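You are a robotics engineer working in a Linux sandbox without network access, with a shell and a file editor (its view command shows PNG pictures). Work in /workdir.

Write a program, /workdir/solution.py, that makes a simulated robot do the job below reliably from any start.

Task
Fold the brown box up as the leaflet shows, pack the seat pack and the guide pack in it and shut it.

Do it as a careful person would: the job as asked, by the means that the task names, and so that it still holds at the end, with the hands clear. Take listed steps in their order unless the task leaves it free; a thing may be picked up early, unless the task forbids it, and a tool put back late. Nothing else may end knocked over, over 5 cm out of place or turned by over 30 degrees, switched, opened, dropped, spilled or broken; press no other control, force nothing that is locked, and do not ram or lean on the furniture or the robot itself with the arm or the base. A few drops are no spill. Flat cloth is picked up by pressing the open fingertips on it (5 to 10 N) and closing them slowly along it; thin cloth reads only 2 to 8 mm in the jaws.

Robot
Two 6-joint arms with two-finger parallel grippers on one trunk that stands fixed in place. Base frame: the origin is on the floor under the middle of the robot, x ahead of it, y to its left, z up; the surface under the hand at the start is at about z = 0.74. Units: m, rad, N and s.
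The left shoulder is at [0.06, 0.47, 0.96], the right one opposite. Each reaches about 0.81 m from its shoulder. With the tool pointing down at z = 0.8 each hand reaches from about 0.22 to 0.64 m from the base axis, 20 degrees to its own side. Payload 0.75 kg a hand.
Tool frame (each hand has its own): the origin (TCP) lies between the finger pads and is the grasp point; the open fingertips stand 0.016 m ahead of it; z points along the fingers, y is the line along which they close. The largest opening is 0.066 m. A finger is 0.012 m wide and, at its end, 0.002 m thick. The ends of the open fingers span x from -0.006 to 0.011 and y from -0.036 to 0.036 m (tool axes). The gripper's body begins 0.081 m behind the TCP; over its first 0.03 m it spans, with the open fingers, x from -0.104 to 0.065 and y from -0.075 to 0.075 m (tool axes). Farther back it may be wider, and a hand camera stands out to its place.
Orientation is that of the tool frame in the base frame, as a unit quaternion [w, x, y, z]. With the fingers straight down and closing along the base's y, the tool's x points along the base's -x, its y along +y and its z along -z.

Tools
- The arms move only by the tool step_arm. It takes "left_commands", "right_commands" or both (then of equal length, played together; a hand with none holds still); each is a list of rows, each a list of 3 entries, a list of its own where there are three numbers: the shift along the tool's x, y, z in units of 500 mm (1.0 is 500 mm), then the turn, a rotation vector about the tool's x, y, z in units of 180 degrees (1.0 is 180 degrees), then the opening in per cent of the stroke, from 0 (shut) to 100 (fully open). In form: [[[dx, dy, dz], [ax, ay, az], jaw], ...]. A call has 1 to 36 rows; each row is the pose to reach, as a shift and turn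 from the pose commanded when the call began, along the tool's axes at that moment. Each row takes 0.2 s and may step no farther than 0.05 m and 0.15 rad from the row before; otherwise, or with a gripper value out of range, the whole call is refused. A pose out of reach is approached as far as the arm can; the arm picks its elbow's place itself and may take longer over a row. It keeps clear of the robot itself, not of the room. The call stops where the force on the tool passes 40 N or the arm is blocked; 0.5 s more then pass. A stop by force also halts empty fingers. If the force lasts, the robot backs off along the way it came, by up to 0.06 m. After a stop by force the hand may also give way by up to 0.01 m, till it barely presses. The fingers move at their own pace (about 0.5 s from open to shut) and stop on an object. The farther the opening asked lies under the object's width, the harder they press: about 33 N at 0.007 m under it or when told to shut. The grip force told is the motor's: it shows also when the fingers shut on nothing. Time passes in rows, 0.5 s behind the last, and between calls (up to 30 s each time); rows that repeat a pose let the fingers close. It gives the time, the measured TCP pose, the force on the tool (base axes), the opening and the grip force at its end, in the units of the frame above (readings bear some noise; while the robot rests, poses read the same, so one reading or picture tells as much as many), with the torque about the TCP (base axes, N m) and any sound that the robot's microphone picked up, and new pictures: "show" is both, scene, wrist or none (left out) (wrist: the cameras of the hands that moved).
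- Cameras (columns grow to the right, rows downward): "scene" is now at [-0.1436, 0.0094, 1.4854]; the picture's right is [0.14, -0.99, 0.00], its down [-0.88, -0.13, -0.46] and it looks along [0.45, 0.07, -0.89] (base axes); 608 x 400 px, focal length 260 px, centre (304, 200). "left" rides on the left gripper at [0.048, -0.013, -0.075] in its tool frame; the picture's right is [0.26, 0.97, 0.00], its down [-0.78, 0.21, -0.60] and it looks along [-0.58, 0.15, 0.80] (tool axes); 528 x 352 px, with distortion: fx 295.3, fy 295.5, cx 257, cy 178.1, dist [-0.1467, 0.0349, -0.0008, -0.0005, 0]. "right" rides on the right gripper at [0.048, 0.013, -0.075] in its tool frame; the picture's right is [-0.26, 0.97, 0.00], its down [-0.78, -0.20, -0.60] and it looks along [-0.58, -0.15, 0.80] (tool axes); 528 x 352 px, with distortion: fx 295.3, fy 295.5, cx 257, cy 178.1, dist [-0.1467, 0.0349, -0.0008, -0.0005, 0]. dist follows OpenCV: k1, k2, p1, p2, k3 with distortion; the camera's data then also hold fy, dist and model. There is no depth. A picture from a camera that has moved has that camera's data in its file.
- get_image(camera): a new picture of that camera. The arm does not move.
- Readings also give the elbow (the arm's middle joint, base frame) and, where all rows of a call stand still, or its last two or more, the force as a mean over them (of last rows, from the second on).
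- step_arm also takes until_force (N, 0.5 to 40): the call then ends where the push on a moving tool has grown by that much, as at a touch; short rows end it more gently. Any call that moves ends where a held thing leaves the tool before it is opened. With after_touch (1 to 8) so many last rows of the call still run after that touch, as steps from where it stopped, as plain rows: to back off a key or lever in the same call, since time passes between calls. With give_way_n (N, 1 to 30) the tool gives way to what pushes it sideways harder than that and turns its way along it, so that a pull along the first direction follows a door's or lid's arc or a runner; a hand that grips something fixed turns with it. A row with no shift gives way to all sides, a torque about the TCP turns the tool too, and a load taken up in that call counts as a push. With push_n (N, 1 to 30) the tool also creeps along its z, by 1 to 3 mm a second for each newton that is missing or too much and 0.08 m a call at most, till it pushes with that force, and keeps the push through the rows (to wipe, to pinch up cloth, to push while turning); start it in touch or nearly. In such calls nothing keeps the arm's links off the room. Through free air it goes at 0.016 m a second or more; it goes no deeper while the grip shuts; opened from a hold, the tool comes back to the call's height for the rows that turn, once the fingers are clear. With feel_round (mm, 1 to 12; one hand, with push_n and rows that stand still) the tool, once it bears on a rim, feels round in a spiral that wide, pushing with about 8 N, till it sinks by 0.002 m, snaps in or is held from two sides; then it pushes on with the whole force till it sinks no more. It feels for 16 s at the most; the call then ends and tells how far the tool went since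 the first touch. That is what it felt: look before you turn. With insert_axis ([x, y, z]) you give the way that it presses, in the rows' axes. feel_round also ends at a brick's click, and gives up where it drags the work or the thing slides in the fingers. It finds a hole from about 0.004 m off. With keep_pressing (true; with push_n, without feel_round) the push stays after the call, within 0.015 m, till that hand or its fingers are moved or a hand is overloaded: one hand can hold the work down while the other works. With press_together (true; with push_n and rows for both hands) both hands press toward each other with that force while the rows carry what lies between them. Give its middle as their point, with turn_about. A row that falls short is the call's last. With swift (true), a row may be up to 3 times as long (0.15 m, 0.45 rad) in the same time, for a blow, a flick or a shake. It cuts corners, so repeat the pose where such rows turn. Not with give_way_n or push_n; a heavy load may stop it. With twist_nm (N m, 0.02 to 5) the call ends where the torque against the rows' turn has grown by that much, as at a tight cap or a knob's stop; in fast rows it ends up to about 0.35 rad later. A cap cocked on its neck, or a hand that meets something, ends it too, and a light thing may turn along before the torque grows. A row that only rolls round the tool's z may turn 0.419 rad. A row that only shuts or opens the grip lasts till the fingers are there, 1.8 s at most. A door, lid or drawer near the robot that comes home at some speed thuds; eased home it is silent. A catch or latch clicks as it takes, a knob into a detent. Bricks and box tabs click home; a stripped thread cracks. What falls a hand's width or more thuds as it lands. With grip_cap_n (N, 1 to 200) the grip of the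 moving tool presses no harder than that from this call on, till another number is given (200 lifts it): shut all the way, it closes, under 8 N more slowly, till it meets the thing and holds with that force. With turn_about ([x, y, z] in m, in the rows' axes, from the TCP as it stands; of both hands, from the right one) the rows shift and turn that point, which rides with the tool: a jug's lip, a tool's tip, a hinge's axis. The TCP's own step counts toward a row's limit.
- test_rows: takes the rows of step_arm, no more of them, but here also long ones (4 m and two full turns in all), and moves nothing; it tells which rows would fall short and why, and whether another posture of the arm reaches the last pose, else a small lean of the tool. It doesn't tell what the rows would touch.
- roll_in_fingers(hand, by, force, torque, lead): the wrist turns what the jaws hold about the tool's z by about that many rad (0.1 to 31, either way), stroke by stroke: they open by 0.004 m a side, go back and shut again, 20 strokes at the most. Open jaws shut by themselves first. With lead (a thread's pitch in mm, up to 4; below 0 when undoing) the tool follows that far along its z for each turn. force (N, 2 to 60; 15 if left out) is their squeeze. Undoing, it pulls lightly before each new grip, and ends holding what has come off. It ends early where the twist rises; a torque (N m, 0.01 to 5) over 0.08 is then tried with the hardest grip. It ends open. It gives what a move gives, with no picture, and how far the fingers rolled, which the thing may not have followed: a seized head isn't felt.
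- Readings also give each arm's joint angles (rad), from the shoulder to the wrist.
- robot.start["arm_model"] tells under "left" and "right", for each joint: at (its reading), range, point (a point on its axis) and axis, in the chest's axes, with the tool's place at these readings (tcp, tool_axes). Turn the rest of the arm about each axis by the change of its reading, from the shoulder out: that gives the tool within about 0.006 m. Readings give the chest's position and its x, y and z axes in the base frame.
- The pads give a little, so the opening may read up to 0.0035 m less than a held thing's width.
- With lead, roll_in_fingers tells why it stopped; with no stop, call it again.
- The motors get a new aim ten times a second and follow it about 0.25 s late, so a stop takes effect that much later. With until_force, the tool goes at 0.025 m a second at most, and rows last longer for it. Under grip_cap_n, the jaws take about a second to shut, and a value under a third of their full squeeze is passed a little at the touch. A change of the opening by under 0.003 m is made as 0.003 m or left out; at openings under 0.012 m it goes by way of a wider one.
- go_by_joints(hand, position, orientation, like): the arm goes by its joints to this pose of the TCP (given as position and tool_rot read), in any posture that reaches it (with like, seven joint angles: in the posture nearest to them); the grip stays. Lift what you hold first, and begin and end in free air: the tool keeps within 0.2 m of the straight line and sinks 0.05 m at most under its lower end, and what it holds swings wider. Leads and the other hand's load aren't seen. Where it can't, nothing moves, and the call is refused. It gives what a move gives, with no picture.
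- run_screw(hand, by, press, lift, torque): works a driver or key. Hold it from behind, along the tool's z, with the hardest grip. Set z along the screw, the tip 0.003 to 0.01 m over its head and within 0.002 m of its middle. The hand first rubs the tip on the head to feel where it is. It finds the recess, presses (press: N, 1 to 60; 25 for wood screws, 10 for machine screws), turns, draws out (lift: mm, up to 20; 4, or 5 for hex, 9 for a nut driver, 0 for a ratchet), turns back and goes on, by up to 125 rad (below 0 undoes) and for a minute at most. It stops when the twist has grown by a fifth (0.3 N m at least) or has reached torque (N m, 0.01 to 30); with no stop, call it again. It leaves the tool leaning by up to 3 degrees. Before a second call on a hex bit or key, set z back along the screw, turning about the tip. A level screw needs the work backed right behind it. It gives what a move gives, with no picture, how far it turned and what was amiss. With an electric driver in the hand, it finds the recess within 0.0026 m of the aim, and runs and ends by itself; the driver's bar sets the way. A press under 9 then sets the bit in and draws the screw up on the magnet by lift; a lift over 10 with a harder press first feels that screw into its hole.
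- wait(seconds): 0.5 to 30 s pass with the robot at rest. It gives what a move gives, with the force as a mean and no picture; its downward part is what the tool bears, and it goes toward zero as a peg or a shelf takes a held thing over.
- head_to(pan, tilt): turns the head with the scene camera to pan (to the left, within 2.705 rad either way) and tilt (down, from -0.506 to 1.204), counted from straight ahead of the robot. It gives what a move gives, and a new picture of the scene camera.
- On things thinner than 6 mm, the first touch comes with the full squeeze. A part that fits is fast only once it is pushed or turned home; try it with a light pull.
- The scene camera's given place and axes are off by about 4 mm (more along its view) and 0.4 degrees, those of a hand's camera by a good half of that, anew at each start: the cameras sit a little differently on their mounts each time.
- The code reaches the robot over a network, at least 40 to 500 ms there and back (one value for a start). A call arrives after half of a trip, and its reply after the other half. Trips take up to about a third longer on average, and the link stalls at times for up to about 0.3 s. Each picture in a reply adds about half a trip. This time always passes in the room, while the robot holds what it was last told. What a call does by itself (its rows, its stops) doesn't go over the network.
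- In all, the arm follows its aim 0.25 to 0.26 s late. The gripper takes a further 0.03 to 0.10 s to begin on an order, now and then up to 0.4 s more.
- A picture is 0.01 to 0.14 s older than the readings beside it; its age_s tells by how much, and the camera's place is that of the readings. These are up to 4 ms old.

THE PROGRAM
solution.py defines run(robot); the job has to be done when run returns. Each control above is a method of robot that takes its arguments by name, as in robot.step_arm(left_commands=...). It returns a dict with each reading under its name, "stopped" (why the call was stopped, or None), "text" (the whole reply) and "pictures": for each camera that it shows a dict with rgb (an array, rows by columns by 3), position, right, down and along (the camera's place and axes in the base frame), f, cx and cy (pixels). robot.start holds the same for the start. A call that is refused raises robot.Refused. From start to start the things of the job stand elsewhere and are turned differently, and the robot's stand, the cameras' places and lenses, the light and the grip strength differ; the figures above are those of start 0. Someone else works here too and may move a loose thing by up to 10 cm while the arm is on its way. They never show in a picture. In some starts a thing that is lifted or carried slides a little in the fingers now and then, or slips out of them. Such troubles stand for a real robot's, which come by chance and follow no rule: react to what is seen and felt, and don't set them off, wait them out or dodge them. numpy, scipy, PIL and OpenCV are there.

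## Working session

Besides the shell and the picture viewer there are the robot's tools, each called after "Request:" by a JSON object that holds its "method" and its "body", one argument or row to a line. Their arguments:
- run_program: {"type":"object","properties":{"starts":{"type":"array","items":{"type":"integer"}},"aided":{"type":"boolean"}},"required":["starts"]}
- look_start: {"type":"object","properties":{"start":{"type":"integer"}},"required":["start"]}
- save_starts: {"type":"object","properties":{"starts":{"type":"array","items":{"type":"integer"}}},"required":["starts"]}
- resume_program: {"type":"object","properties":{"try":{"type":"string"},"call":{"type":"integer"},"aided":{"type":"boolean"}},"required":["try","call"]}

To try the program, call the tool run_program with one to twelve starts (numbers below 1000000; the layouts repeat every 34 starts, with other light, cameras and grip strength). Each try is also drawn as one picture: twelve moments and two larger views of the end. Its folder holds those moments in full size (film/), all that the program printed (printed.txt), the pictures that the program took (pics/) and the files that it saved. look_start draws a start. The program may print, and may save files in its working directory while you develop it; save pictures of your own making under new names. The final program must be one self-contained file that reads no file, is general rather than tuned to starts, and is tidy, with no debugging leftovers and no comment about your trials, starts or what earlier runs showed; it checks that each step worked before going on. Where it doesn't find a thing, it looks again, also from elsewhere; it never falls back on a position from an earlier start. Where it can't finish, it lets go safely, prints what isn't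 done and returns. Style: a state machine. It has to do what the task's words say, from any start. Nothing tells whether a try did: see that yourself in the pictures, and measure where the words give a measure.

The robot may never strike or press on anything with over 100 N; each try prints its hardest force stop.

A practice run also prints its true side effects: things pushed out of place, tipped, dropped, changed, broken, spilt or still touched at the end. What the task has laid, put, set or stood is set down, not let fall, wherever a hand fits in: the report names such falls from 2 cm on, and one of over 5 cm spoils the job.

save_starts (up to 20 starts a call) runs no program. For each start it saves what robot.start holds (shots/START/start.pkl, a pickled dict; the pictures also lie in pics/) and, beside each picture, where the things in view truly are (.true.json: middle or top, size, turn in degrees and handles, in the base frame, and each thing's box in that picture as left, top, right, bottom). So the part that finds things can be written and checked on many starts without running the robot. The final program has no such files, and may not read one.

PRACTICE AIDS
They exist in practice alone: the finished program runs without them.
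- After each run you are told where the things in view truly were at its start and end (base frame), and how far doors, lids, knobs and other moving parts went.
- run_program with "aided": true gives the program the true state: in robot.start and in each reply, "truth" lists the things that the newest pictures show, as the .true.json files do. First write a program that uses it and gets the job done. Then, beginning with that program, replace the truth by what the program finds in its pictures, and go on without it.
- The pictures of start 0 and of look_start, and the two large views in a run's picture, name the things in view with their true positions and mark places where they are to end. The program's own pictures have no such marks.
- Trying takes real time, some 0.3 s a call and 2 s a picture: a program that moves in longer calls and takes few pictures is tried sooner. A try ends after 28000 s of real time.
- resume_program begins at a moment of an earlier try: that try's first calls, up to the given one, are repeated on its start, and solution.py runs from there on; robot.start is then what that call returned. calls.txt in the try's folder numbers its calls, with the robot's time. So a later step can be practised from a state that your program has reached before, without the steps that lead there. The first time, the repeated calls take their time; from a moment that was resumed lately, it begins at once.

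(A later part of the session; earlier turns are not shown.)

```bash
cd /workdir; cat src/e_bench.py
```

```text
# ---------------------------------------------------------------- skills

# Looks for a lost thing: the cameras, and the pan to which the head turns first.
SEARCH = [((SCENE, LEFT), None), ((SCENE, RIGHT), .25), ((SCENE, LEFT), -.25), ((LEFT, SCENE), 0),
          ((RIGHT, LEFT), None)]


class Bench:
    """The robot at its table: finding things, going to them, gripping them and moving the box about."""

    def __init__(self, robot):
        self.rig = Rig(robot)
        self.left, self.right = self.hands = self.rig.hands[LEFT], self.rig.hands[RIGHT]
        self.box = Thing('brown box', blank_panels(), (1, 0))
        self.packs = [pack('seat pack', 78, 42, 24, (-1, -2)), pack('guide pack', 60, 46, 20, (2, 3))]
        self.sight, self.stowed = Sight(self.rig.hands, [self.box] + self.packs), set()

    # Looking

    def see(self, thing, *hands, shift=.002, turn=1., creases=(), yaws=(0,)):
        """Fit a thing, near where it was, to new pictures from the head and these hands."""
        views = [self.rig.look(camera) for camera in [SCENE] + [hand.name for hand in hands]]
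        self.sight.loosen(thing, shift, turn, creases)
        guesses = [{**shape, 'yaw': thing['yaw'] + yaw} for yaw in yaws for shape in thing.shapes]
        if shift > .01:
            guesses = self.sight.search(thing, views[:1], guesses)[:5]
        if not self.sight.fit(thing, views, guesses, SUPPORT if thing is self.box or self.in_box(thing) else .7):
            self.sight.known.discard(thing)
            raise Trouble('the %s is not where it was' % thing.name)
        self.sight.known.add(thing)

    def find(self, thing):
        """Search the whole table for a thing, from the head and, failing that, from elsewhere.
        It takes two cameras to tell a thing's shapes apart."""
        for cameras, pan in SEARCH:
            if pan is not None:
                self.rig.call('head_to', pan=pan, tilt=1.1)
                self.sight.remount(SCENE)
            cameras = cameras[:len(thing.shapes)]
            for hand in self.hands:
                if hand.name in cameras:
                    self.watch(hand)
                else:
                    self.park(hand)
            if self.sight.locate(thing, [self.rig.look(name) for name in cameras]):
                return
        raise Trouble('the %s is not to be seen' % thing.name)

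    def confirm(self, item):
        """Look for a pack where it was and, failing that, everywhere."""
        try:
            self.see(item, shift=.005, turn=3)
        except Trouble:
            self.upset(item)
            self.find(item)

    def survey(self, shift=.005, turn=3., **options):
        """Take both hands off the box and measure it with all three cameras."""
        for hand in self.hands:
            self.watch(hand)
        self.see(self.box, *self.hands, shift=shift, turn=turn, **options)

    # Going about

    def headroom(self, hand):
        """The height at which a hand passes over all that stands up on its side of the box."""
        corners = np.vstack([self.box.but(shape).corners() for shape in self.box.shapes])
        if hand is self.left:
            corners = corners[self.box.local(corners)[:, 1] > -75]
        return max(corners[:, 2].max(), TABLE + .02) + .045

    def travel(self, hand, p, R, jaw=100, **options):
        hand.travel(p, R, jaw, self.headroom(hand), **options)

    def park(self, hand):
        """Out of the head's view."""
        p = np.array([.3, hand.side * .42, 1.])
        if norm(hand.aim()[0] - p) > .002:
            hand.jump(p, leaning(-hand.side * 30, 0))

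    def watch(self, hand):
        """Clear of the box, with the hand's camera on it."""
        y = hand.side * np.clip(hand.side * self.box['y'] + .32, .15, .45)
        p = np.array([.34, y, .94])
        if norm(hand.aim()[0] - p) > .02:
            self.travel(hand, p, leaning(-hand.side * 75, 0))

    def approach(self, hand, thing, plan, jaw, back=.04, **options):
        """Go to just short of a planned pose and look again. Gives the pose as it is planned now."""
        p, R = plan()
        self.travel(hand, p - R[:, 2] * back, R, jaw, **options)
        self.see(thing, hand)
        p, R = plan()
        return hand.path().to(p - R[:, 2] * back * .75, R), p

    def press(self, hand, plan, force):
        """Press both open fingertips down. On flat card that tells how high they truly are."""
        path, p = self.approach(hand, self.box, plan, 100)
        path.to(p + Z * .012).to(p, step=.005).to(force=-Z * force).stay(1).play()
        miss = hand.pose()[0][2] - p[2]
        if abs(miss) > .008:
            raise Trouble('the %s fingertips are not on the card' % hand.name)
        if p[2] < TABLE + .01:
            self.sight.touch(hand, miss)
            hand.goal = hand.q

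    def lift(self, hand, height=.07):
        hand.path().to(*hand.pose()).by(Z * .01, step=.005).by(Z * (height - .01)).play()

    def grip(self, hand, thing, plan, width, jaw=45, back=.04, cap=25):
        path, p = self.approach(hand, thing, plan, jaw, back, grip_cap_n=cap)
        path.to(p, step=.01).stay(7, jaw=0).play()
        self.check_grip(hand, width)

    def check_grip(self, hand, width):
        if not width[0] < hand.width < width[1]:
            raise Trouble('the %s hand reads a width of %.1f mm' % (hand.name, hand.width))

    def release(self, hand, jaw=35, back=.05):
        hand.path().to().stay(3, jaw).back(back, step=.012).play()

    # Moving the box

    def on_floor(self, u, v, azimuth, tilt):
        """A plan for fingertips on the card, in the box's own axes."""
        return lambda: (self.box.at(u, v, 1 + 5.7 * abs(sind(tilt))), self.box.R @ leaning(azimuth, tilt))

    def lies_at(self, place, tolerance=1.):
        box = self.box
        miss = box['x'] - place[0], box['y'] - place[1], wrap(box['yaw'] - place[2], 180)
        return (np.abs(miss) < np.array([.01, .02, 5]) * tolerance).all()

    def slide(self, place, tolerance=1.):
        """Drag the box to a place (x, y, yaw) with the right hand's fingertips."""
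        box, hand = self.box, self.right
        for _ in range(4):
            if self.lies_at(place, tolerance):
                return
            goal, v = box.placed(*place), -10 if box['side+'] > 45 else CENTROID
            plans = [self.on_floor(0, v, azimuth, tilt) for tilt in (10, 0, 20, 30) for azimuth in (90, 0, 180, 270)]
            plan = max(plans, key=lambda plan: min(hand.margin([plan(), box.carried(plan(), goal)]), .25))
            self.press(hand, plan, 15)
            for _ in range(3):
                self.drag(hand, goal)
                if self.lies_at(place, .7 * tolerance) or hand.margin([box.carried(hand.pose(), goal)]) < .15:
                    break
            self.lift(hand)
            self.see(box, hand, shift=.004, turn=2)
        if not self.lies_at(place, 2 * tolerance):
            raise Trouble('the box does not slide to its place')

    def drag(self, hand, goal):
        """Card follows a turn of the fingertips only while it slides, so they go to and fro as they turn."""
        box, (p0, R0), down = self.box, hand.pose(), hand.force[:3]
        shift, turn = box.carried((p0, R0), goal)[0] - p0, wrap(goal['yaw'] - box['yaw'], 180)
        strokes = int(max(abs(turn) / 18 - norm(shift) / .15 + .8, 0))
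        path, across = hand.path(), unit(R0[:, 0] * [1, 1, 0])
        across *= -np.sign((spin(Z, turn / 2) @ across) @ [.5, 1, 0])
        for k in steps(0, 1, 1 / (norm(shift) / .01 + 14 * strokes + 2)):
            p = p0 + shift * k + spin(Z, turn * k) @ across * .035 * (1 - cosd(360 * strokes * k))
            heading = (p - path.p) / (norm(p - path.p) + .001)
            path.add(p, spin(Z, turn * k) @ R0, force=down + .35 * norm(down) * heading)
        path.stay(1).play()
        hand.path().to(*hand.pose(), force=down).stay(1).play()
        box.follow((p0, R0), hand.pose())
        self.see(box, shift=.02, turn=3 + abs(turn) / 2, yaws=-turn * steps(-.1, 1, 6 / max(abs(turn), 6)))

    def clamp(self, hand, u, tilt):
        """Grip the double front wall from above."""
        def plan():
            return self.box.at(u, 68.2, 22 + 5.5 * abs(sind(tilt))), self.box.R @ leaning(0, tilt)
        self.grip(hand, self.box, plan, (6.5, 11), jaw=50, cap=200)

    def steer(self, hand, place):
        """Take the clamped box to a place and hold it down there."""
        box, start = self.box, hand.pose()
        path = hand.path().to(*box.carried(hand.aim(), box.placed(*place)), step=.012, turn=.06)
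        path.to(force=-Z * 6).stay(1).play()
        box.follow(start, hand.pose())
        self.check_grip(hand, (6.5, 11))

    # Moving the packs

    def other_pack(self, item):
        return self.packs[item is self.packs[0]]

    def in_box(self, item):
        return np.abs(self.box.local(item.middle)[:2]).max() < 70

    def elbow_room(self, item):
        """How far (mm) the faces by which a pack is gripped are from the other pack and the box's outside."""
        others = [self.other_pack(item)] + ([] if self.in_box(item) else [self.box])
        faces = np.array([item.at(0, side * item.size[1] * 500) for side in (1, -1)])
        return min(norm(np.maximum(np.abs(place) - other.size * 500, 0)[:2])
                   for other in others for place in other.local(faces))

    def free_spot(self, item):
        """The pack as it would lie near by, clear of the box and of the other pack."""
        other = self.other_pack(item)
        spots = [item.placed(x, y, 90).but(item.resting()) for y in (.25, .28) for x in np.arange(.33, .5, .02)]
        return max(spots, key=lambda spot: 10 * min(norm(spot.middle - other.middle), .1)
                   - norm(spot.middle - item.middle))

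    def set_aside(self, item, height):
        spot = self.free_spot(item)
        self.carry(item, lambda: spot, height)
        self.see(item, self.left)

    @staticmethod
    def on_pack(item, azimuth, tilt, roll):
        """The pose of fingertips that grip a pack across its width."""
        return item.at(0, 0, 7 - item.size[2] * 500), item.R @ leaning(azimuth, tilt) @ spin(X, roll)

    def best_grip(self, item, place):
        """How to take a pack and how to hold it at its new place, if there is a way."""
        hand, ways = self.left, []
        for azimuth, tilt, roll, flip in itertools.product((0, 180), range(-36, 55, 9), (0, 9, -9), (0, 180)):
            grips = (azimuth, tilt, roll), (azimuth + flip, tilt, 0)
            take, put = self.on_pack(item, *grips[0]), self.on_pack(place, *grips[1])
            lean, slant = np.degrees(np.arcsin(take[1][2, :2]))
            if -55 < lean < 40 and abs(slant) < 25:
                poses = take, put, (take[0] + Z * .06, take[1])
                room = min(.3, *(hand.margin([pose]) for pose in poses))
                twist = hand.solve(*take)[0][5] - hand.solve(*put)[0][5]
                cost = abs(lean) / 600 + abs(tilt) / 2000 + abs(roll) / 100 + abs(twist) / 100
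                ways.append((room > .02, room - cost, grips))
        possible, _, grips = max(ways, default=(False, 0, None))
        return grips if possible and (item in self.stowed or self.elbow_room(item) > 15) else None

    def draw(self, item):
        """Drag a pack by its top toward free room. One that lies on its side falls flat."""
        hand, box = self.left, self.box
        shift = ((box if self.in_box(item) else self.free_spot(item)).middle - item.middle) * [1, 1, 0]
        if item.R[2, 2] < .5:
            shift = item.R[:, 2] * np.sign(item.R[:, 2] @ shift) * [1, 1, 0]
        shift *= min(.06 / norm(shift), 1)
        away = item.middle - hand.chain.shoulder

        def pose(tilt):
            top = item.middle + Z * (np.min(item.size / 2 / np.maximum(np.abs(item.R[2]), 1e-3)) + .0057 * sind(tilt))
            return top, leaning(np.degrees(np.arctan2(away[1], away[0])), tilt)
        tilt = max((0, 45, 60), key=lambda tilt: min(hand.margin([pose(tilt)]), .1) - tilt / 1e3)
        path, p = self.approach(hand, item, lambda: pose(tilt), 15)
        path.to(p, step=.008).to(force=-Z * 9).stay(1)
        path.by(shift, force=3 * unit(shift) - Z * 9, step=.008).stay(1).play()
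        self.lift(hand)
        self.upset(item)
        self.survey(shift=.02, turn=5)
        self.find(item)

    def upset(self, item):
        """The pack may now lie anywhere: flat, leaning, on end, on its side or on top of a wall."""
        item.shapes = [item.resting(TABLE, pitch) for pitch in (0, 30, -30, 55, -55, 90)]
        item.shapes += [item.resting(TABLE, roll=90), item.resting(TABLE + .046)]
        self.sight.known.discard(item)

    def carry(self, item, goal, height):
        """Pick a pack up, lift it by this height and set it down where goal() has it."""
        hand, width = self.left, item.size[1] * 1e3
        widths = width - 5, width + 3
        for _ in range(3):
            if not self.best_grip(item, goal()):
                self.draw(item)
        if not self.best_grip(item, goal()):
            raise Trouble('the %s cannot be gripped' % item.name)
        take, put = self.best_grip(item, goal())
        self.grip(hand, item, lambda: self.on_pack(item, *take), widths, jaw=opening(width + 18), back=.06, cap=15)
        self.upset(item)
        self.stowed.discard(item)
        origin = self.on_pack(item, *take)
        level = max(origin[0][2], self.on_pack(goal(), *put)[0][2]) + height
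        try:
            self.hover(hand, *self.on_pack(goal(), *put), level)
            self.check_grip(hand, widths)
            self.see(self.box, hand)
            self.set_down(hand, *self.on_pack(goal(), *put), widths)
        except Trouble:
            if widths[0] < hand.width < widths[1]:
                self.hover(hand, *origin, level)
                self.set_down(hand, *origin, widths)
            raise
        self.sight.lay(item, goal().state)

    def hover(self, hand, p, R, level):
        """Carry a pack straight up, and at that level to over a pose."""
        path = hand.path()
        path.to(np.r_[path.p[:2], level], step=.008)
        path.swing(np.r_[(path.p + p)[:2] / 2, level], R, 0).to(np.r_[p[:2], level]).play(laden=True)

    def set_down(self, hand, p, R, widths):
        path = hand.path()
        path.to(np.r_[p[:2], path.p[2]], R).to(p, step=.006).to(force=-Z * 3).stay(2).play(laden=True)
        self.check_grip(hand, widths)
        hand.path().to().stay(3, opening(widths[1] + 6)).by(Z * .075, step=.012).play()
```

```bash
cd /workdir; cat src/d_rig.py; cat dev/dry2.py; cat dev/build.py
```

```text
# ---------------------------------------------------------------- moving

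class Path:
    """Rows for one hand: the pose of its fingertips, their opening and the force that they exert."""

    def __init__(self, hand):
        self.hand, self.rows = hand, []
        (self.p, self.R), self.jaw, self.force = hand.aim(), hand.jaw, hand.force

    def add(self, p, R, jaw=None, force=FREE):
        self.p, self.R, self.jaw, self.force = p, R, self.jaw if jaw is None else jaw, wrench(force)
        self.rows.append((p, R, self.jaw, self.force))
        return self

    def through(self, rows):
        for row in rows:
            self.add(*row)
        return self

    def stay(self, count, jaw=None):
        return self.through([(self.p, self.R, jaw, self.force)] * count)

    def to(self, p=None, R=None, jaw=None, force=FREE, step=.02, turn=.1):
        """A straight line, along which the force changes too."""
        p0, R0, force0 = self.p, self.R, self.force
        shift, twist = FREE if p is None else p - p0, FREE if R is None else rotvec(R @ R0.T)
        change = wrench(force) - force0
        rows = max(norm(shift) / step, norm(twist) / turn, norm(change) / 4, .1)
        return self.through((p0 + shift * k, turned(twist * k) @ R0, jaw, force0 + change * k)
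                            for k in steps(0, 1, 1 / rows))

    def by(self, shift, **options):
        return self.to(self.p + shift, **options)

    def back(self, distance, **options):
        return self.by(-self.R[:, 2] * distance, **options)

    def swing(self, p, R, jaw):
        """A straight line on which the hand turns the way round that its joints allow."""
        hand, p0 = self.hand, self.p
        first, last = hand.reach(self.p, self.R, hand.goal), hand.reach(p, R)
        rows = max(np.abs(last - first).max() / .12, norm(p - self.p) / .035, .1)
        return self.through((p0 + (p - p0) * k, hand.pose(first + (last - first) * k)[1], jaw)
                            for k in steps(0, 1, 1 / rows))

    def play(self, free=False, laden=False, **options):
        """The robot stops both hands when card slides out from between the fingers, and when the
        joints' friction and a firm press add up to its limit. Neither is a fault: the rest is
        played all the same, after a stop by force more lightly."""
        hand, other = self.hand, self.hand.other
        rows, before, held = self.rows, hand.q, other.path().stay(1).rows
        for stops in range(5):
            both = {hand: rows, other: held} if stops and held[0][3].any() else {hand: rows}
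            stop = hand.rig.send(both, **({} if stops else options))
            if not stop:
                return hand.arrive(before) if free and not stops else None
            row, reason = stop
            pressing = max(norm(force[:3]) for *_, force in rows[max(row - 2, 0):row + 1] + held) > 8
            if not ('left the tool' in reason and not laden or 'force' in reason and pressing):
                break
            ease = .85 if 'force' in reason else 1
            rows = [(*place, force * ease) for *place, force in rows[max(row - 2, 0):]]
        raise Trouble(reason)


class Hand(Arm):
    """An arm that can be moved."""

    def __init__(self, rig, name):
        super().__init__(rig.robot.start, name)
        self.rig, self.side = rig, 1 if name == LEFT else -1

    @property
    def other(self):
        return self.rig.hands[RIGHT if self.name == LEFT else LEFT]

    def path(self):
        return Path(self)

    def arrive(self, before):
        """End a move through free air. A wide miss means that an overload has changed the robot's command."""
        if norm(self.pose()[0] - self.aim()[0]) > .015:
            self.jump(*self.aim(), self.goal)
        else:
            self.learn(before)

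    def jump(self, p, R, near=None):
        """Go by the joints through free air. The robot and this program then agree on the command."""
        q = self.reach(p, R, near)
        command = self.chain.forward(q - self.slack(q)[0])[:2]
        x, y, z, w = Rotation.from_matrix(command[1]).as_quat().tolist()
        for _ in range(3):
            reply = self.rig.call('go_by_joints', hand=self.name, position=command[0].tolist(),
                                  orientation=[w, x, y, z], like=np.insert(q, 2, 0).tolist())
            if not reply['stopped']:
                self.settle()
                self.command, self.goal = command, q
                return
        raise Trouble('the %s hand was stopped: %s' % (self.name, reply['stopped']))

    def split(self, commands):
        """The same way in steps that the robot takes, each with the number of its row."""
        out, (p0, R0) = [], self.command
        for row, (p, R, jaw) in enumerate(commands):
            twist = rotvec(R @ R0.T)
            count = max(norm(p - p0) / .049, norm(twist) / .148, .1)
            out += [(p0 + (p - p0) * k, turned(twist * k) @ R0, jaw, row) for k in steps(0, 1, 1 / count)]
            p0, R0 = p, R
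        return out

    def relative(self, commands):
        """These commands as the robot wants them. The last is the hand's command from now on."""
        (p0, R0), self.command, self.jaw = self.command, commands[-1][:2], commands[-1][2]
        return [[((p - p0) @ R0 / .5).tolist(), (rotvec(R0.T @ R) / np.pi).tolist(), float(jaw)]
                for p, R, jaw, _ in commands]

    def track(self, rows, lead=FREE, chunk=3):
        """Play rows a few at a time; a lead over them takes up what the fingertips lag. Gives that lead."""
        for i in range(0, len(rows), chunk):
            part = rows[i:i + chunk]
            self.path().through((p + lead, *rest) for p, *rest in part).play()
            lead = lead + .7 * (part[-1][0] - self.pose()[0])
            lead = lead * .02 / max(norm(lead), .02)
        return lead

    def travel(self, p, R, jaw, height, **options):
        """Up to this height, across and down. Wide turns of the wrist are made on the hand's own side."""
        def raised(point):
            return np.r_[point[:2], max(point[2], height)]

        def aside(point):
            return np.array([point[0], self.side * max(self.side * point[1], .18), max(point[2], height + .04)])
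        path = self.path()
        path.to(raised(path.p))
        if np.abs(self.reach(p, R) - self.goal)[3:].max() > .5:
            path.to(aside(path.p), step=.035).swing(aside(p), R, jaw)
        path.to(raised(p), R, jaw, step=.035).to(p).play(free=True, **options)


class Rig:
    """The robot with its hands, cameras and microphone."""

    def __init__(self, robot):
        self.robot, self.clicks, self.balances = robot, 0, {}
        self.hands = {name: Hand(self, name) for name in HANDS}

    def call(self, tool, **arguments):
        try:
            reply = getattr(self.robot, tool)(**arguments)
        except self.robot.Refused as refusal:
            raise Trouble('%s was refused: %s' % (tool, refusal))
        if 'left_position' in reply:
            for hand in self.hands.values():
                hand.read(reply)
                if reply['stopped']:
                    hand.settle()
        self.clicks += reply['text'].count('click')
        return reply

    def send(self, rows, **options):
        """Play the rows of one hand or of both. If that is stopped, gives the first hand's row and why."""
        plans = {hand: hand.split(hand.commands(rows[hand])) for hand in rows}
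        count = max(map(len, plans.values()))
        plans = {hand: plan + plan[-1:] * (count - len(plan)) for hand, plan in plans.items()}
        for first in range(0, count, 36):
            parts = {hand.name + '_commands': hand.relative(plan[first:first + 36]) for hand, plan in plans.items()}
            reply = self.call('step_arm', **parts, **options)
            if reply['stopped']:
                row = re.search(r'in row (\d+)', reply['stopped'])
                at = min(first + (int(row[1]) if row else 36), count) - 1
                return next(iter(plans.values()))[at][3], reply['stopped']
            if 'out of reach' in reply['text']:
                raise Trouble('a pose is out of reach')
        return None

    def look(self, camera):
        picture = self.call('get_image', camera=camera)['pictures'][camera]
        view = View(camera, picture, self.hands.get(camera), self.balances.get(camera))
        self.balances[camera] = view.balance
        return view

    def wait(self, seconds):
        self.call('wait', seconds=seconds)
"""dry2.py START [first state]: kinematic dry run of src/"""
import sys,os,pickle,traceback,glob,json
for f in sorted(glob.glob('/workdir/src/*.py')): exec(compile(open(f).read(),f,'exec'))
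from scipy.optimize import nnls
np.set_printoptions(suppress=True,linewidth=200,precision=2)
STIFFNESS=STIFFNESS*1e6
N=int(sys.argv[1]); V='-v' in sys.argv; UNTIL=[a[6:] for a in sys.argv if a.startswith('until=')]
st=pickle.load(open('/workdir/shots/%d/start.pkl'%N,'rb')); jj=json.load(open('/workdir/shots/%d/pics/000_scene.true.json'%N)); T={t['name']:t for t in (jj if isinstance(jj,list) else [v for v in jj.values() if isinstance(v,list)][0])}
PLATE=cuboid((0.0,0.187),(-.6,.6),(.775,.833))
def dist(A,B):
    D=(A[:,None]-B[None]).reshape(-1,3)*1e3; x,_=nnls(np.vstack([D.T,np.full(len(D),1e3)]),[0,0,0,1e3],maxiter=2000); return float(np.linalg.norm(D.T@x/x.sum()))
PARTS='f f f f f f rail big wrist cam'.split()
class Fake:
    class Refused(Exception): pass
    def __init__(s):
        s.start=st; s.A={h:Arm(st,h) for h in HANDS}; s.q={h:s.A[h].q for h in HANDS}; s.cmd={h:s.A[h].command for h in HANDS}; s.w={h:66. for h in HANDS}; s.t=0; s.reset(); s.free=None; s.n=0
    def reset(s): s.gap={}; s.room={h:9 for h in HANDS}; s.q5={h:9 for h in HANDS}; s.far={h:0 for h in HANDS}
    def true(s,h): return s.q[h]+s.A[h].slack(s.q[h])[0]
    def rep(s):
        r={'stopped':None,'text':'click' if getattr(s,'state','')=='latch_front' else '','time_s':s.t}; s.n+=1
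        for h in HANDS:
            q=s.true(h); p,R=s.A[h].chain.forward(q)[:2]; x,y,z,w=Rotation.from_matrix(R).as_quat(); r.update({h+'_position':p,h+'_tool_rot':[w,x,y,z],h+'_joint angles':np.insert(q,2,0),h+'_width':s.w[h]/1e3,h+'_contact_force':[0,0,19]})
        return r
    def check(s,h):
        H={}
        for k in HANDS: a=s.A[k]; a.q=s.true(k)-(0 if not J.rig.hands[k].force.any() else s.true(k)-J.rig.hands[k].goal if k!=h else 0); a.width=s.w[k]; H[k]=list(zip(PARTS,a.solids()))
        a=s.A[h]; L=a.chain.limits; s.room[h]=min(s.room[h],np.minimum(a.q-L[:,0],L[:,1]-a.q).min()); s.q5[h]=min(s.q5[h],abs(a.q[4])); s.far[h]=max(s.far[h],a.reach_of(*a.pose()))
        def note(k,d):
            if d<s.gap.get(k,(12,))[0]: s.gap[k]=(round(d),s.n)
        o=RIGHT if h==LEFT else LEFT
        for k,A in H[h]:
            if k!='f': note(h[0]+'.'+k+'/table',(A[:,2].min()-.74)*1e3)
            for n,B in [('plate',PLATE)]+[(o[0]+'.'+x,y) for x,y in H[o]]+(list(J.box.solids().items())+[(p.name,p.corners()) for p in J.packs] if s.free else []):
                if (np.maximum(A.min(0)-B.max(0),B.min(0)-A.max(0))<.012).all(): note(h[0]+'.'+k+'/'+n,dist(A,B))
    def step_arm(s,**k):
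        h=LEFT if 'left_commands' in k else RIGHT; assert len([x for x in k if 'commands' in x])==1; p0,R0=s.cmd[h]; rows=k[h+'_commands']; assert len(rows)<=36
        for d,w,j in rows:
            s.cmd[h]=(p0+R0@np.array(d)*.5,R0@turned(np.array(w)*np.pi)); q,e=s.A[h].chain.inverse(*s.cmd[h],s.q[h])
            if abs(q-s.q[h]).max()>.6: s.gap['JUMP '+h]=((q-s.q[h]).round(1),s.n)
            if e>1e-3: s.gap['SHORT '+h]=(e,s.n)
            s.q[h]=q; s.w[h]=j*.66; s.check(h)
        s.t+=len(rows)*.2+.7; return s.rep()
    def go_by_joints(s,hand,position,orientation,like=None):
        w,x,y,z=orientation; s.cmd[hand]=(np.array(position),Rotation.from_quat([x,y,z,w]).as_matrix()); s.q[hand]=s.A[hand].chain.inverse(*s.cmd[hand],np.array(like)[JOINTS])[0]; s.t+=3; return s.rep()
    def wait(s,seconds): s.t+=seconds; return s.rep()
F=Fake(); J=Job(F); pics=[0]
def see(self,thing,*hands,creases=(),**k):
    pics[0]+=1+len(hands); sh=thing.shapes; thing.shapes=[{}]; n=list(sh[0])
    if n and n[0][:4]=='side': thing.state[n[0]]=min(85,thing[n[0]]+29)
    elif F.state=='shut': thing.state.update(sh[0])
    else: thing.state.update(sh[-1])
Sight.fit=lambda *a:True; Sight.touch=lambda *a:None
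def find(self,thing):
    t=T[thing.name]; thing.state=thing.placed(*t['centre'][:2],wrap(t['yaw']-180,180)).state; self.sight.known.add(thing)
Bench.see=see; Bench.find=find; Bench.check_grip=lambda *a:None; Rig.look=lambda *a:None; Sight.clearance=lambda *a:-np.linalg.norm(PLAN-[.44,-.46,.74],axis=2)
_t=Hand.travel
def trav(h,*a,**k):
    F.free=True
    try: _t(h,*a,**k)
    finally: F.free=None
Hand.travel=trav
state='look'; J.pending='calibrate'
while state!='done' and state not in UNTIL:
    F.state=state; F.reset(); t=F.t
    try: nxt=getattr(J,state)()
    except Exception: print(N,state,''.join(traceback.format_exc().splitlines(True)[-11:])); break
    bad=F.gap or min(F.room.values())<.1 or min(F.q5.values())<.15
    if V or bad: print(N,state,'%.0fs'%(F.t-t),' '.join('%s room %.2f q5 %.2f far %.3f;'%(h[0],F.room[h],F.q5[h],F.far[h]) for h in HANDS if F.far[h]),F.gap)
    state=nxt
if V: print('time %.0f calls %d pics %d'%(F.t,F.n,pics[0]))
"""build.py final | [until=STATE] [from=RUNDIR:CALL] [state=NAME] [extra=FILE] [NAME=value (upper case: a global)]"""
import sys,glob,pickle,re,py_compile
src='\n\n\n'.join(open(f).read().strip('\n') for f in sorted(glob.glob('/workdir/src/*.py')))+'\n'; o=dict(a.split('=',1) for a in sys.argv[1:] if '=' in a)
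def load(f):
    out=[]; f=open(f,'rb')
    while True:
        try: out.append(pickle.load(f))
        except EOFError: return out
if 'final' not in sys.argv:
    res=None
    if 'from' in o:
        run,call=o['from'].split(':'); d,=glob.glob('/workdir/runs/%s'%run) or glob.glob('/workdir/runs/%s_*'%run); call=int(call)
        S=[s for s in load(d+'/states.pkl') if s[0]==call and s[1]==o.get('state',s[1])]
        if S: res=pickle.dumps(S[-1])
        elif not glob.glob(d+'/marks.pkl'): res=pickle.dumps((call,o['state'],[s for s in load(d+'/fits.pkl') if s[0]==call][-1][4]))
        else: res=pickle.dumps((call,o['state'],[s for s in load(d+'/marks.pkl') if s[0]==call][-1][1]))
    job=src[src.index('class Job'):]; states=['look']+sorted(set(re.findall(r"return '(\w+)'",job))-{'done','look'})+['calibrate','recover']
    if 'extra' in o: src+=open(o['extra']).read()
    src+=open('/workdir/dev/wrap.py').read()+'STATES=%r\nUNTIL=%r\nRESUME=%r\n'%(states,o.get('until'),res)+''.join('%s=%s\n'%kv for kv in o.items() if kv[0].isupper())
open('/workdir/solution.py','w').write(src); py_compile.compile('/workdir/solution.py',doraise=True); print('built')
```

```bash
cd /workdir; time python3 dev/dry2.py 0 -v 2>&1 | cut -c1-260; awk 'length>120{print FILENAME": "FNR}' src/*.py; ls shots | tr '\n' ' '; nproc
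```

```text
0 look 6s  {}
0 calibrate 50s l room 0.43 q5 1.01 far 0.556; r room 0.77 q5 0.63 far 0.437; {}
0 clear_table 34s l room 0.28 q5 0.65 far 0.549; {}
0 turn_blank 0s  {}
0 raise_sides 198s r room 0.20 q5 0.56 far 0.568; {}
0 fold_ears 156s l room 0.33 q5 0.54 far 0.502; r room 0.17 q5 0.49 far 0.589; {'r.big/l.rail': (8, 92)}
0 crease_front 41s l room 0.31 q5 0.29 far 0.563; r room 0.43 q5 0.64 far 0.513; {}
0 crease_inner 23s l room 0.20 q5 0.51 far 0.567; {}
0 roll_front 32s l room 0.46 q5 0.46 far 0.479; r room 0.53 q5 0.54 far 0.451; {}
0 latch_front 40s l room 0.44 q5 0.79 far 0.480; r room 0.21 q5 0.54 far 0.576; {'r.f/l.rail': (10, 139)}
0 seat_front 51s l room 0.18 q5 1.20 far 0.592; {}
0 crease_back 36s r room 0.36 q5 0.31 far 0.565; {}
0 fold_lid 126s l room 0.17 q5 0.66 far 0.570; r room 0.43 q5 0.51 far 0.503; {}
0 pack 45s l room 0.33 q5 0.65 far 0.542; {}
0 shut 126s l room 0.64 q5 0.62 far 0.404; r room 0.25 q5 0.56 far 0.552; {}
time 965 calls 233 pics 157
0 1 10 11 12 13 14 15 16 17 18 19 2 20 21 22 23 3 4 5 6 7 8 9 2
real	0m16.452s
user	0m16.204s
sys	0m0.109s
```

```bash
cd /workdir; cat src/b_arm.py; cat dev/short.sh; cat /tmp/k.py
```

```text
# ---------------------------------------------------------------- the arms

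JOINTS = [0, 1, 3, 4, 5, 6]                                # readings that belong to real joints
STIFFNESS = np.array([135., 215., 220., 30., 68., 20.])    # of the joints, N m per rad
STICKING = np.array([1, .2, .5, 1, 1, 1])                  # share of their friction met while pressing
SAG = .68                                                  # share of their mean lag that is due to weight
TIP = np.array([0.003, 0, 0.0172])                         # middle of the fingertips in the tool frame
FINGER = [(0, (-6, 5), (0, 2)), (-48, (-21, 14), (3, 23)), (-70, (-31, 24), (5, 27)), (-97, (-25, 15), (6, 27))]


def wrench(force):
    return np.r_[force, np.zeros(6 - len(force))]


def opening(gap):
    """Per cent of the stroke that leaves this many millimetres between the fingertips."""
    return float(np.clip((gap - 2) / .66, 0, 100))


class Chain:
    """Forward and inverse kinematics of one arm."""

    def __init__(self, start, hand):
        model = start['arm_model'][hand]
        chest, A = np.array(start['chest position']), np.array(start['chest axes']).T
        self.zero, self.limits = np.array(model['at'])[JOINTS], np.array(model['range'])[JOINTS]
        self.points = np.array(model['point'])[JOINTS] @ A.T + chest
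        self.axes = np.array([unit(axis) for axis in np.array(model['axis'])[JOINTS] @ A.T])
        self.tcp, self.tool = A @ model['tcp'] + chest, orthonormal(np.array(model['tool_axes']) @ A.T)
        p, R, points, axis = self.forward(np.zeros(6))
        up = axis[0] * np.sign(axis[0][2])
        self.mount = axes(up, np.cross(axis[1], up))
        self.signs = np.sign([axis[0] @ up, 1, axis[2] @ axis[1], axis[3] @ up, axis[4] @ axis[1], axis[5] @ up])
        self.shoulder, self.hand, self.rest = points[1], R.T @ (p - points[4]), self.mount.T @ R
        elbow = self.mount.T @ (points[2] - points[1])
        self.upper, self.fore = norm(elbow), norm(points[4] - points[2])
        self.bend = np.arctan2(elbow[0], elbow[2])

    def forward(self, q):
        """The TCP's pose, and a point on each joint's axis and that axis."""
        R, t, points, axis = np.eye(3), np.zeros(3), [], []
        for point, direction, angle in zip(self.points, self.axes, q - self.zero):
            points.append(R @ point + t)
            axis.append(R @ direction)
            turn = turned(axis[-1] * angle)
            R, t = turn @ R, turn @ (t - points[-1]) + points[-1]
        return R @ self.tcp + t, R @ self.tool, np.array(points), np.array(axis)

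    def jacobian(self, q, offset=FREE):
        p, R, points, axis = self.forward(q)
        return np.vstack([np.cross(axis, p + R @ offset - points).T, axis.T])

    def inverse(self, p, R, near=None):
        """Joint angles for a pose of the TCP, and by how much they miss it."""
        wrist = self.mount.T @ (p - R @ self.hand - self.shoulder)
        a, b = self.upper, self.fore
        d = min(norm(wrist), a + b)
        pan, slope = np.arctan2(wrist[1], wrist[0]), np.arctan2(np.hypot(*wrist[:2]), wrist[2])
        upper = slope - np.arccos(np.clip((a * a + d * d - b * b) / (2 * a * d), -1, 1))
        fore = slope + np.arccos(np.clip((b * b + d * d - a * a) / (2 * b * d), -1, 1))
        M = turned(-Y * fore) @ turned(-Z * pan) @ self.mount.T @ R @ self.rest.T
        twist, roll = np.arctan2(M[1, 2], M[0, 2]), np.arctan2(M[2, 1], -M[2, 0])
        arm, pitch = (pan, upper - self.bend, fore - upper + self.bend), np.arccos(np.clip(M[2, 2], -1, 1))
        options = [wrap(np.array([*arm, twist + flip, pitch * sign, roll + flip])) * self.signs
                   for flip, sign in ((0, 1), (np.pi, -1))]
        if near is None:
            q = min(options, key=lambda c: abs(c[3]) + 9 * (abs(c[5]) > 3))
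        else:
            q = min(options, key=lambda c: np.abs(wrap(c - near)).sum())
        beyond = np.maximum(np.maximum(self.limits[:, 0] - q, q - self.limits[:, 1]), 0).sum()
        return q, norm(wrist) - d + .2 * beyond


class Arm:
    """One arm: its readings, its last command, and how both differ from where its fingertips are."""

    def __init__(self, start, name):
        self.name, self.chain = name, Chain(start, name)
        self.offset = np.zeros(6)                                   # true joint angles less their readings
        self.low = np.radians([-.25, 0, -.2, -.3, -.3, -.4])        # how far the joints rest from their aims
        self.high = np.radians([.25, .5, .8, .3, .35, .4])
        self.read(start)
        self.jaw = 100.
        self.settle()

    def read(self, reply):
        w, x, y, z = reply[self.name + '_tool_rot']
        place, turn = np.array(reply[self.name + '_position']), Rotation.from_quat([x, y, z, w]).as_matrix()
        self.width, self.load = reply[self.name + '_width'] * 1e3, np.array(reply[self.name + '_contact_force'])
        q = np.array(reply[self.name + '_joint angles'])[JOINTS]
        p, R = self.chain.forward(q)[:2]
        weight = np.repeat([1e4, 7e2], 3)
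        error = np.r_[place - p, rotvec(turn @ R.T)]
        A = np.vstack([self.chain.jacobian(q) * weight[:, None], np.eye(6) * 1e3])
        self.q = q + np.linalg.lstsq(A, np.r_[weight * error, np.zeros(6)], rcond=None)[0]

    def settle(self):
        """After a stop the robot commands the measured pose, raised by the arm's sag."""
        self.command = self.chain.forward(self.q - SAG * self.slack(self.q)[0])[:2]
        self.goal, self.drag, self.force = self.q, np.zeros(6), np.zeros(6)

    def pose(self, q=None):
        """Where the fingertips truly are."""
        p, R = self.chain.forward((self.q if q is None else q) + self.offset)[:2]
        return p + R @ TIP, R

    def aim(self):
        return self.pose(self.goal)

    def solve(self, p, R, near=None):
        q, miss = self.chain.inverse(p - R @ TIP, R, None if near is None else near + self.offset)
        return q - self.offset, miss

    def reach(self, p, R, near=None):
        q, miss = self.solve(p, R, near)
        if miss > 1e-3:
            raise Trouble('the %s hand cannot reach %s' % (self.name, p.round(3)))
        return q

    def reach_of(self, p, R):
        """How far the wrist is from the shoulder."""
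        return norm(p - R @ (TIP + self.chain.hand) - self.chain.shoulder)

    def margin(self, poses):
        """How far (rad) a path keeps from the joints' limits and from a stretched wrist."""
        q, worst = None, 1.
        for p, R in poses:
            last, (q, miss) = q, self.solve(p, R, q)
            room = np.minimum(q - self.chain.limits[:, 0], self.chain.limits[:, 1] - q).min()
            jump = 0 if last is None else np.abs(q - last).max()
            worst = min(worst, room - 20 * miss, abs(q[4]) - .15, 2 - jump)
        return worst

    def slack(self, q):
        """Middle and half width of the lag that sag and friction leave in each joint."""
        chain, high = self.chain, self.high.copy()
        high[1] += .077 * (chain.upper * np.sin(q[1] + chain.bend) + chain.fore * np.sin(q[1] + q[2]))
        return (self.low + high) / 2, (high - self.low) / 2

    def commands(self, rows):
        """The TCP commands that bring the fingertips through these rows with their forces."""
        q, out = self.goal if self.force.any() else self.q, []
        for p, R, jaw, force in rows:
            last, q = q, self.reach(p, R, q)
            if force[2] < -7:
                self.drag = np.clip((q - last) / np.radians(.3), -1, 1) * STICKING
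            else:
                self.drag = np.clip(self.drag + (q - last) / np.radians(.12), -1, 1)
            middle, half = self.slack(q)
            spring = self.chain.jacobian(q + self.offset, TIP).T @ wrench(force) / STIFFNESS
            out.append((*self.chain.forward(q - middle + self.drag * half + spring)[:2], jaw))
        self.goal, self.force = q, wrench(rows[-1][3])
        return out

    def learn(self, before):
        """After a move through free air, note how far each joint that moved has lagged."""
        middle, half = self.slack(self.q)
        lag = self.q - self.chain.inverse(*self.command, self.q)[0] - middle + self.drag * half
        moved = (self.goal - before) * self.drag > np.radians(.6)
        for j in np.flatnonzero(moved & (np.abs(self.drag) == 1)):
            if j not in (3, 5) or abs(self.q[4]) > .5:
                (self.low if self.drag[j] > 0 else self.high)[j] += .3 * np.clip(lag[j], -.005, .005)

    def solids(self):
        """The hand's parts as convex solids in the base frame."""
        half, camera = self.width / 2, 13 if self.name == RIGHT else -13
        parts = [np.vstack([cuboid(xs, [s * (half + y) for y in ys], [z]) for z, xs, ys in FINGER[i:i + 2]])
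                 for s in (1, -1) for i in range(3)]
        parts += [cuboid((-34, 24), (-75, 75), (-130, -97)), cuboid((-109, -30), (-24, 24), (-158, -106)),
                  cuboid((-35, 25), (-27, 27), (-235, -130)), cuboid((24, 60), (camera - 11, camera + 11), (-102, -82))]
        p, R = self.pose()
        return [part @ R.T * 1e-3 + p for part in parts]

    def links(self):
        points, block = self.chain.forward(self.q + self.offset)[2], cuboid(*[(-.035, .035)] * 3)
        return [np.r_[block + points[i], block + points[j]] for i, j in ((1, 2), (2, 4))]
#!/bin/bash
cd /workdir; r=$(ls -d runs/*/ | tail -1 | cut -c6-8); r=${1:-$r}
for d in runs/${r}_*; do echo "${d#*start}: $(grep '^## end' $d/out.txt | cut -d' ' -f3-5) $(grep -E "^[a-z_]+:|Error|Not done" -A1 $d/out.txt | grep -v '^--' | sed -E 's/^## ([0-9]+).*/@\1;/' | cut -c1-110 | head -12 | tr '\n' ' ')"; done; date
import pickle,glob,re
for d in sorted(glob.glob('runs/07[069]_start*')):
    out=open(d+'/out.txt').read()
    m=re.search(r'  m (\d+) crease_front.tip_over.*tilt (\d+)',out); c=re.search(r'  m (\d+) fold_lid.steer',out); b=re.search(r'crease_back.tip_over.*tilt (\d+)',out)
    if not m: continue
    f=open(d+'/log.pkl','rb'); R={}
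    while True:
        try: name,k,r,n=pickle.load(f)
        except Exception: break
        if 'left_width' in r: R[n]=(r['left_width']*1e3,r['left_gripper_force'])
    print(d[5:].replace('start',''),'t'+m[2],'%.1f/%.0f'%R[int(m[1])],'%.0f'%R[int(c[1])][1] if c else '','b'+b[1] if b else '',end=' | ')
```

```bash
cd /workdir; sed -n 1,80p dev/wrap.py; grep -n "offset" src/c_sight.py src/a_base.py
```

```text
# ================================================================ development wrapper
import pickle, sys, traceback, os, time
np.set_printoptions(suppress=True, linewidth=200, precision=2)
NAMES={'front':'front wall','top':'wall top','inner':'inner wall','back':'back wall','lid':'lid','flap':'lid flap','side+':'left side','side-':'right side','front ear+':'left front ear','front ear-':'right front ear','back ear+':'left back ear','back ear-':'right back ear','wing+':'left lid wing','wing-':'right lid wing'}
def short(k): return k.replace('front ear','fe').replace('back ear','be')
def true_box(truth,box):
    T={t['name'].replace('brown box ',''):t for t in truth}
    if 'brown box' not in T: return box.but({k:T[n]['now'] for k,n in NAMES.items() if n in T})
    b=T['brown box']; out=box.placed(b['centre'][0],b['centre'][1],b['yaw']-180).but({k:T[n]['now'] for k,n in NAMES.items() if n in T}).but({'z':.7415,'tilt':b['tilt']})
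    A=[];B=[]
    for k,n in NAMES.items():
        if n in T and k in('front','back','side+','side-'): A.append(box.panels[k]['pivot']); B.append(T[n]['pivot'])
    if len(A)>=3:
        A=np.array(A+[[0,0,0]]);B=np.array(B+[b['centre']]); R=Rotation.align_vectors(B-B.mean(0),A-A.mean(0))[0].as_matrix(); t=B.mean(0)-R@A.mean(0)
        y=np.degrees(np.arctan2(R[1,0],R[0,0])); out=out.placed(t[0],t[1],out['yaw']+np.clip(wrap(y-out['yaw'],180),-.5,.5))
    return out.but({'yaw':wrap(out['yaw'],180)})
class Log:
    def __init__(s,robot):
        s.robot=robot; s.start=robot.start; s.Refused=robot.Refused; s.f=open('log.pkl','wb'); s.n=0; s.t=0; s.notes=[]; s.tb=Thing('box',blank_panels(),0); s.T={}; s.said={}; s.note('start',{},robot.start)
    def note(s,name,k,r):
        s.t=r.get('time_s',s.t); s.tb=true_box(r.get('truth',[]),s.tb); s.T.update({t['name']:t for t in r.get('truth',[])})
        s.notes+=[l for l in r.get('text','').split('\n') if re.search('heard',l)]+(['STOP '+r['stopped'][:60]] if r.get('stopped') else [])
        if 'left_position' in r: s.last=r
        q=dict(r); q['pictures']={c:{**p,'rgb':cv2.imencode('.png',np.asarray(p['rgb']))[1]} for c,p in r.get('pictures',{}).items()}
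        pickle.dump((name,k,q,s.n),s.f); s.f.flush()
    def __getattr__(s,name):
        fn=getattr(s.robot,name)
        def call(**k):
            r=fn(**k); s.n+=1; s.note(name,k,r); return r
        return call
def fmt(v,d=0): return '['+' '.join('%.*f'%(d,x) for x in v)+']'
def tip_force(a):
    mid,half=a.slack(a.q); e=a.q-a.chain.inverse(*a.command,a.q)[0]-mid; w=1/(half*STIFFNESS)
    return np.linalg.lstsq(a.chain.jacobian(a.q+a.offset,TIP)[:3].T*w[:,None],-e*STIFFNESS*w,rcond=None)[0]
ARM=('offset','low','high','jaw','command','goal','drag','force')
OWN=('stowed','rig','left','right','hands','box','packs','sight')
def snapshot(j):
    return dict(arms={a.name:{k:getattr(a,k) for k in ARM} for a in j.hands},things=[t.state for t in j.sight.things],shapes=[t.shapes for t in j.sight.things],clicks=j.rig.clicks,stowed=[t.name for t in j.stowed],balances=j.rig.balances,x=j.sight.x,P=j.sight.P,known=[t.name for t in j.sight.known],own={k:v for k,v in vars(j).items() if k not in OWN and not callable(v) and not isinstance(v,Thing)})
def upgrade(s):
    if 'pitch' in s['things'][0]: return s
    s=dict(s); n=len(s['x']); at=[n-8-14,n-8-14,n-4,n-4,n,n]; s['x']=np.insert(s['x'],at,0); P=np.insert(np.insert(s['P'],at,0,0),at,0,1)
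    for i in np.array(at)+np.arange(6): P[i,i]=1e-4
    s['P']=P; s['things']=[{**t,'pitch':0.,'roll':0.} for t in s['things']]; return s
def restore(j,s):
    for a in j.hands: vars(a).update(s['arms'][a.name])
    s=upgrade(s); j.stowed={t for t in j.packs if t.name in s.get('stowed',())}
    for t,st in zip(j.sight.things,s['things']): t.state=dict(st)
    for t,st in zip(j.sight.things,s.get('shapes',[])): t.shapes=st
    j.rig.clicks=s.get('clicks',0); j.rig.balances=dict(s.get('balances',{}))
    if 'shapes' not in s:
        a,b=[j.sight.index[t.name] for t in j.packs]; j.packs[0].state,j.packs[1].state=j.packs[1].state,j.packs[0].state
    j.sight.x,j.sight.P=s['x'].copy(),s['P'].copy(); j.sight.known={t for t in j.sight.things if t.name in s["known"]}; vars(j).update(s['own'])
class Enough(Exception): pass
def run(robot):
    if not globals().get('LOUD'): sys.stdout.flush(); sys.stdout=open('out.txt','w',buffering=1)
    L=Log(robot); j=Job(L); first='look'; keep=open('states.pkl','wb'); fits=open('fits.pkl','wb'); marks=open('marks.pkl','wb'); t0=time.time()
    if RESUME: L.n,first,s=pickle.loads(RESUME); restore(j,s)
    def who():
        f=sys._getframe(2); out=[]
        while f and len(out)<2:
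            n=f.f_code.co_name
            if n not in('_run_module_as_main',"_run_code","run_path","play","see",'travel','track','wrapped','run','send','fit','locate') and n[0]!='<': out.append(n)
            f=f.f_back
        return '.'.join(out[::-1])
    def changes():
        b=L.tb; t=' '.join('%s %.0f'%(short(k),b[k]) for k in NAMES if abs(b[k]-L.said.get(k,0))>(.9 if k=='top' else 1.5)); L.said.update({k:b[k] for k in NAMES if abs(b[k]-L.said.get(k,0))>(.9 if k=='top' else 1.5)})
        pose=np.array([b['x']*1e3,b['y']*1e3,b['yaw']])
        if (np.abs(pose-L.said.get('pose',0))>[1.5,1.5,1]).any(): t='box%s '%fmt(pose)+t; L.said['pose']=pose
        if b.state.get('tilt',0)>1: t+=' tilt %d'%b['tilt']
        t+=' '+' '.join(L.notes); L.notes.clear(); return t
    play=Path.play
    def played(path,*a,**k):
        try: play(path,*a,**k)
        finally:
            pickle.dump((L.n,snapshot(j)),marks); marks.flush()
            h=path.hand; b=j.box; print('  m',L.n,who(),h.name[0]+fmt(b.local(h.pose()[0]),1),'e'+fmt((h.pose()[0]-path.p)@b.R*1e3),'F'+fmt(tip_force(h)@b.R),'w%.1f'%h.width,changes())
    Path.play=played
    fit=Sight.fit; descend=Sight.descend
src/c_sight.py:56:    def place(self, mount, offset=None):
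src/c_sight.py:61:            p1, R1, self.joint_points, self.joint_axes = self.arm.chain.forward(self.q + offset)
src/c_sight.py:185:    """A Kalman filter over the things, the joints' offsets and the cameras' mounts.
src/c_sight.py:198:            spread['offsets', hand], spread['posture', hand] = self.OFFSETS, self.POSTURE[hand]
src/c_sight.py:233:        for kind in ('offsets', 'posture'):
src/c_sight.py:234:            slope[self.index[kind, arm.name]] = arm.chain.jacobian(arm.q + arm.offset, TIP)[2]
src/c_sight.py:237:        arm.offset = self.joint_offsets(self.x, arm.name)
src/c_sight.py:239:    def joint_offsets(self, x, hand):
src/c_sight.py:240:        return x[self.index['offsets', hand]] + x[self.index['posture', hand]]
src/c_sight.py:246:                view.place(mount, self.joint_offsets(x, view.camera))
src/c_sight.py:270:            J[:, self.index['offsets', view.camera]] = J[:, self.index['posture', view.camera]] = joints
src/c_sight.py:374:            arm.offset = self.joint_offsets(self.x, hand)
```

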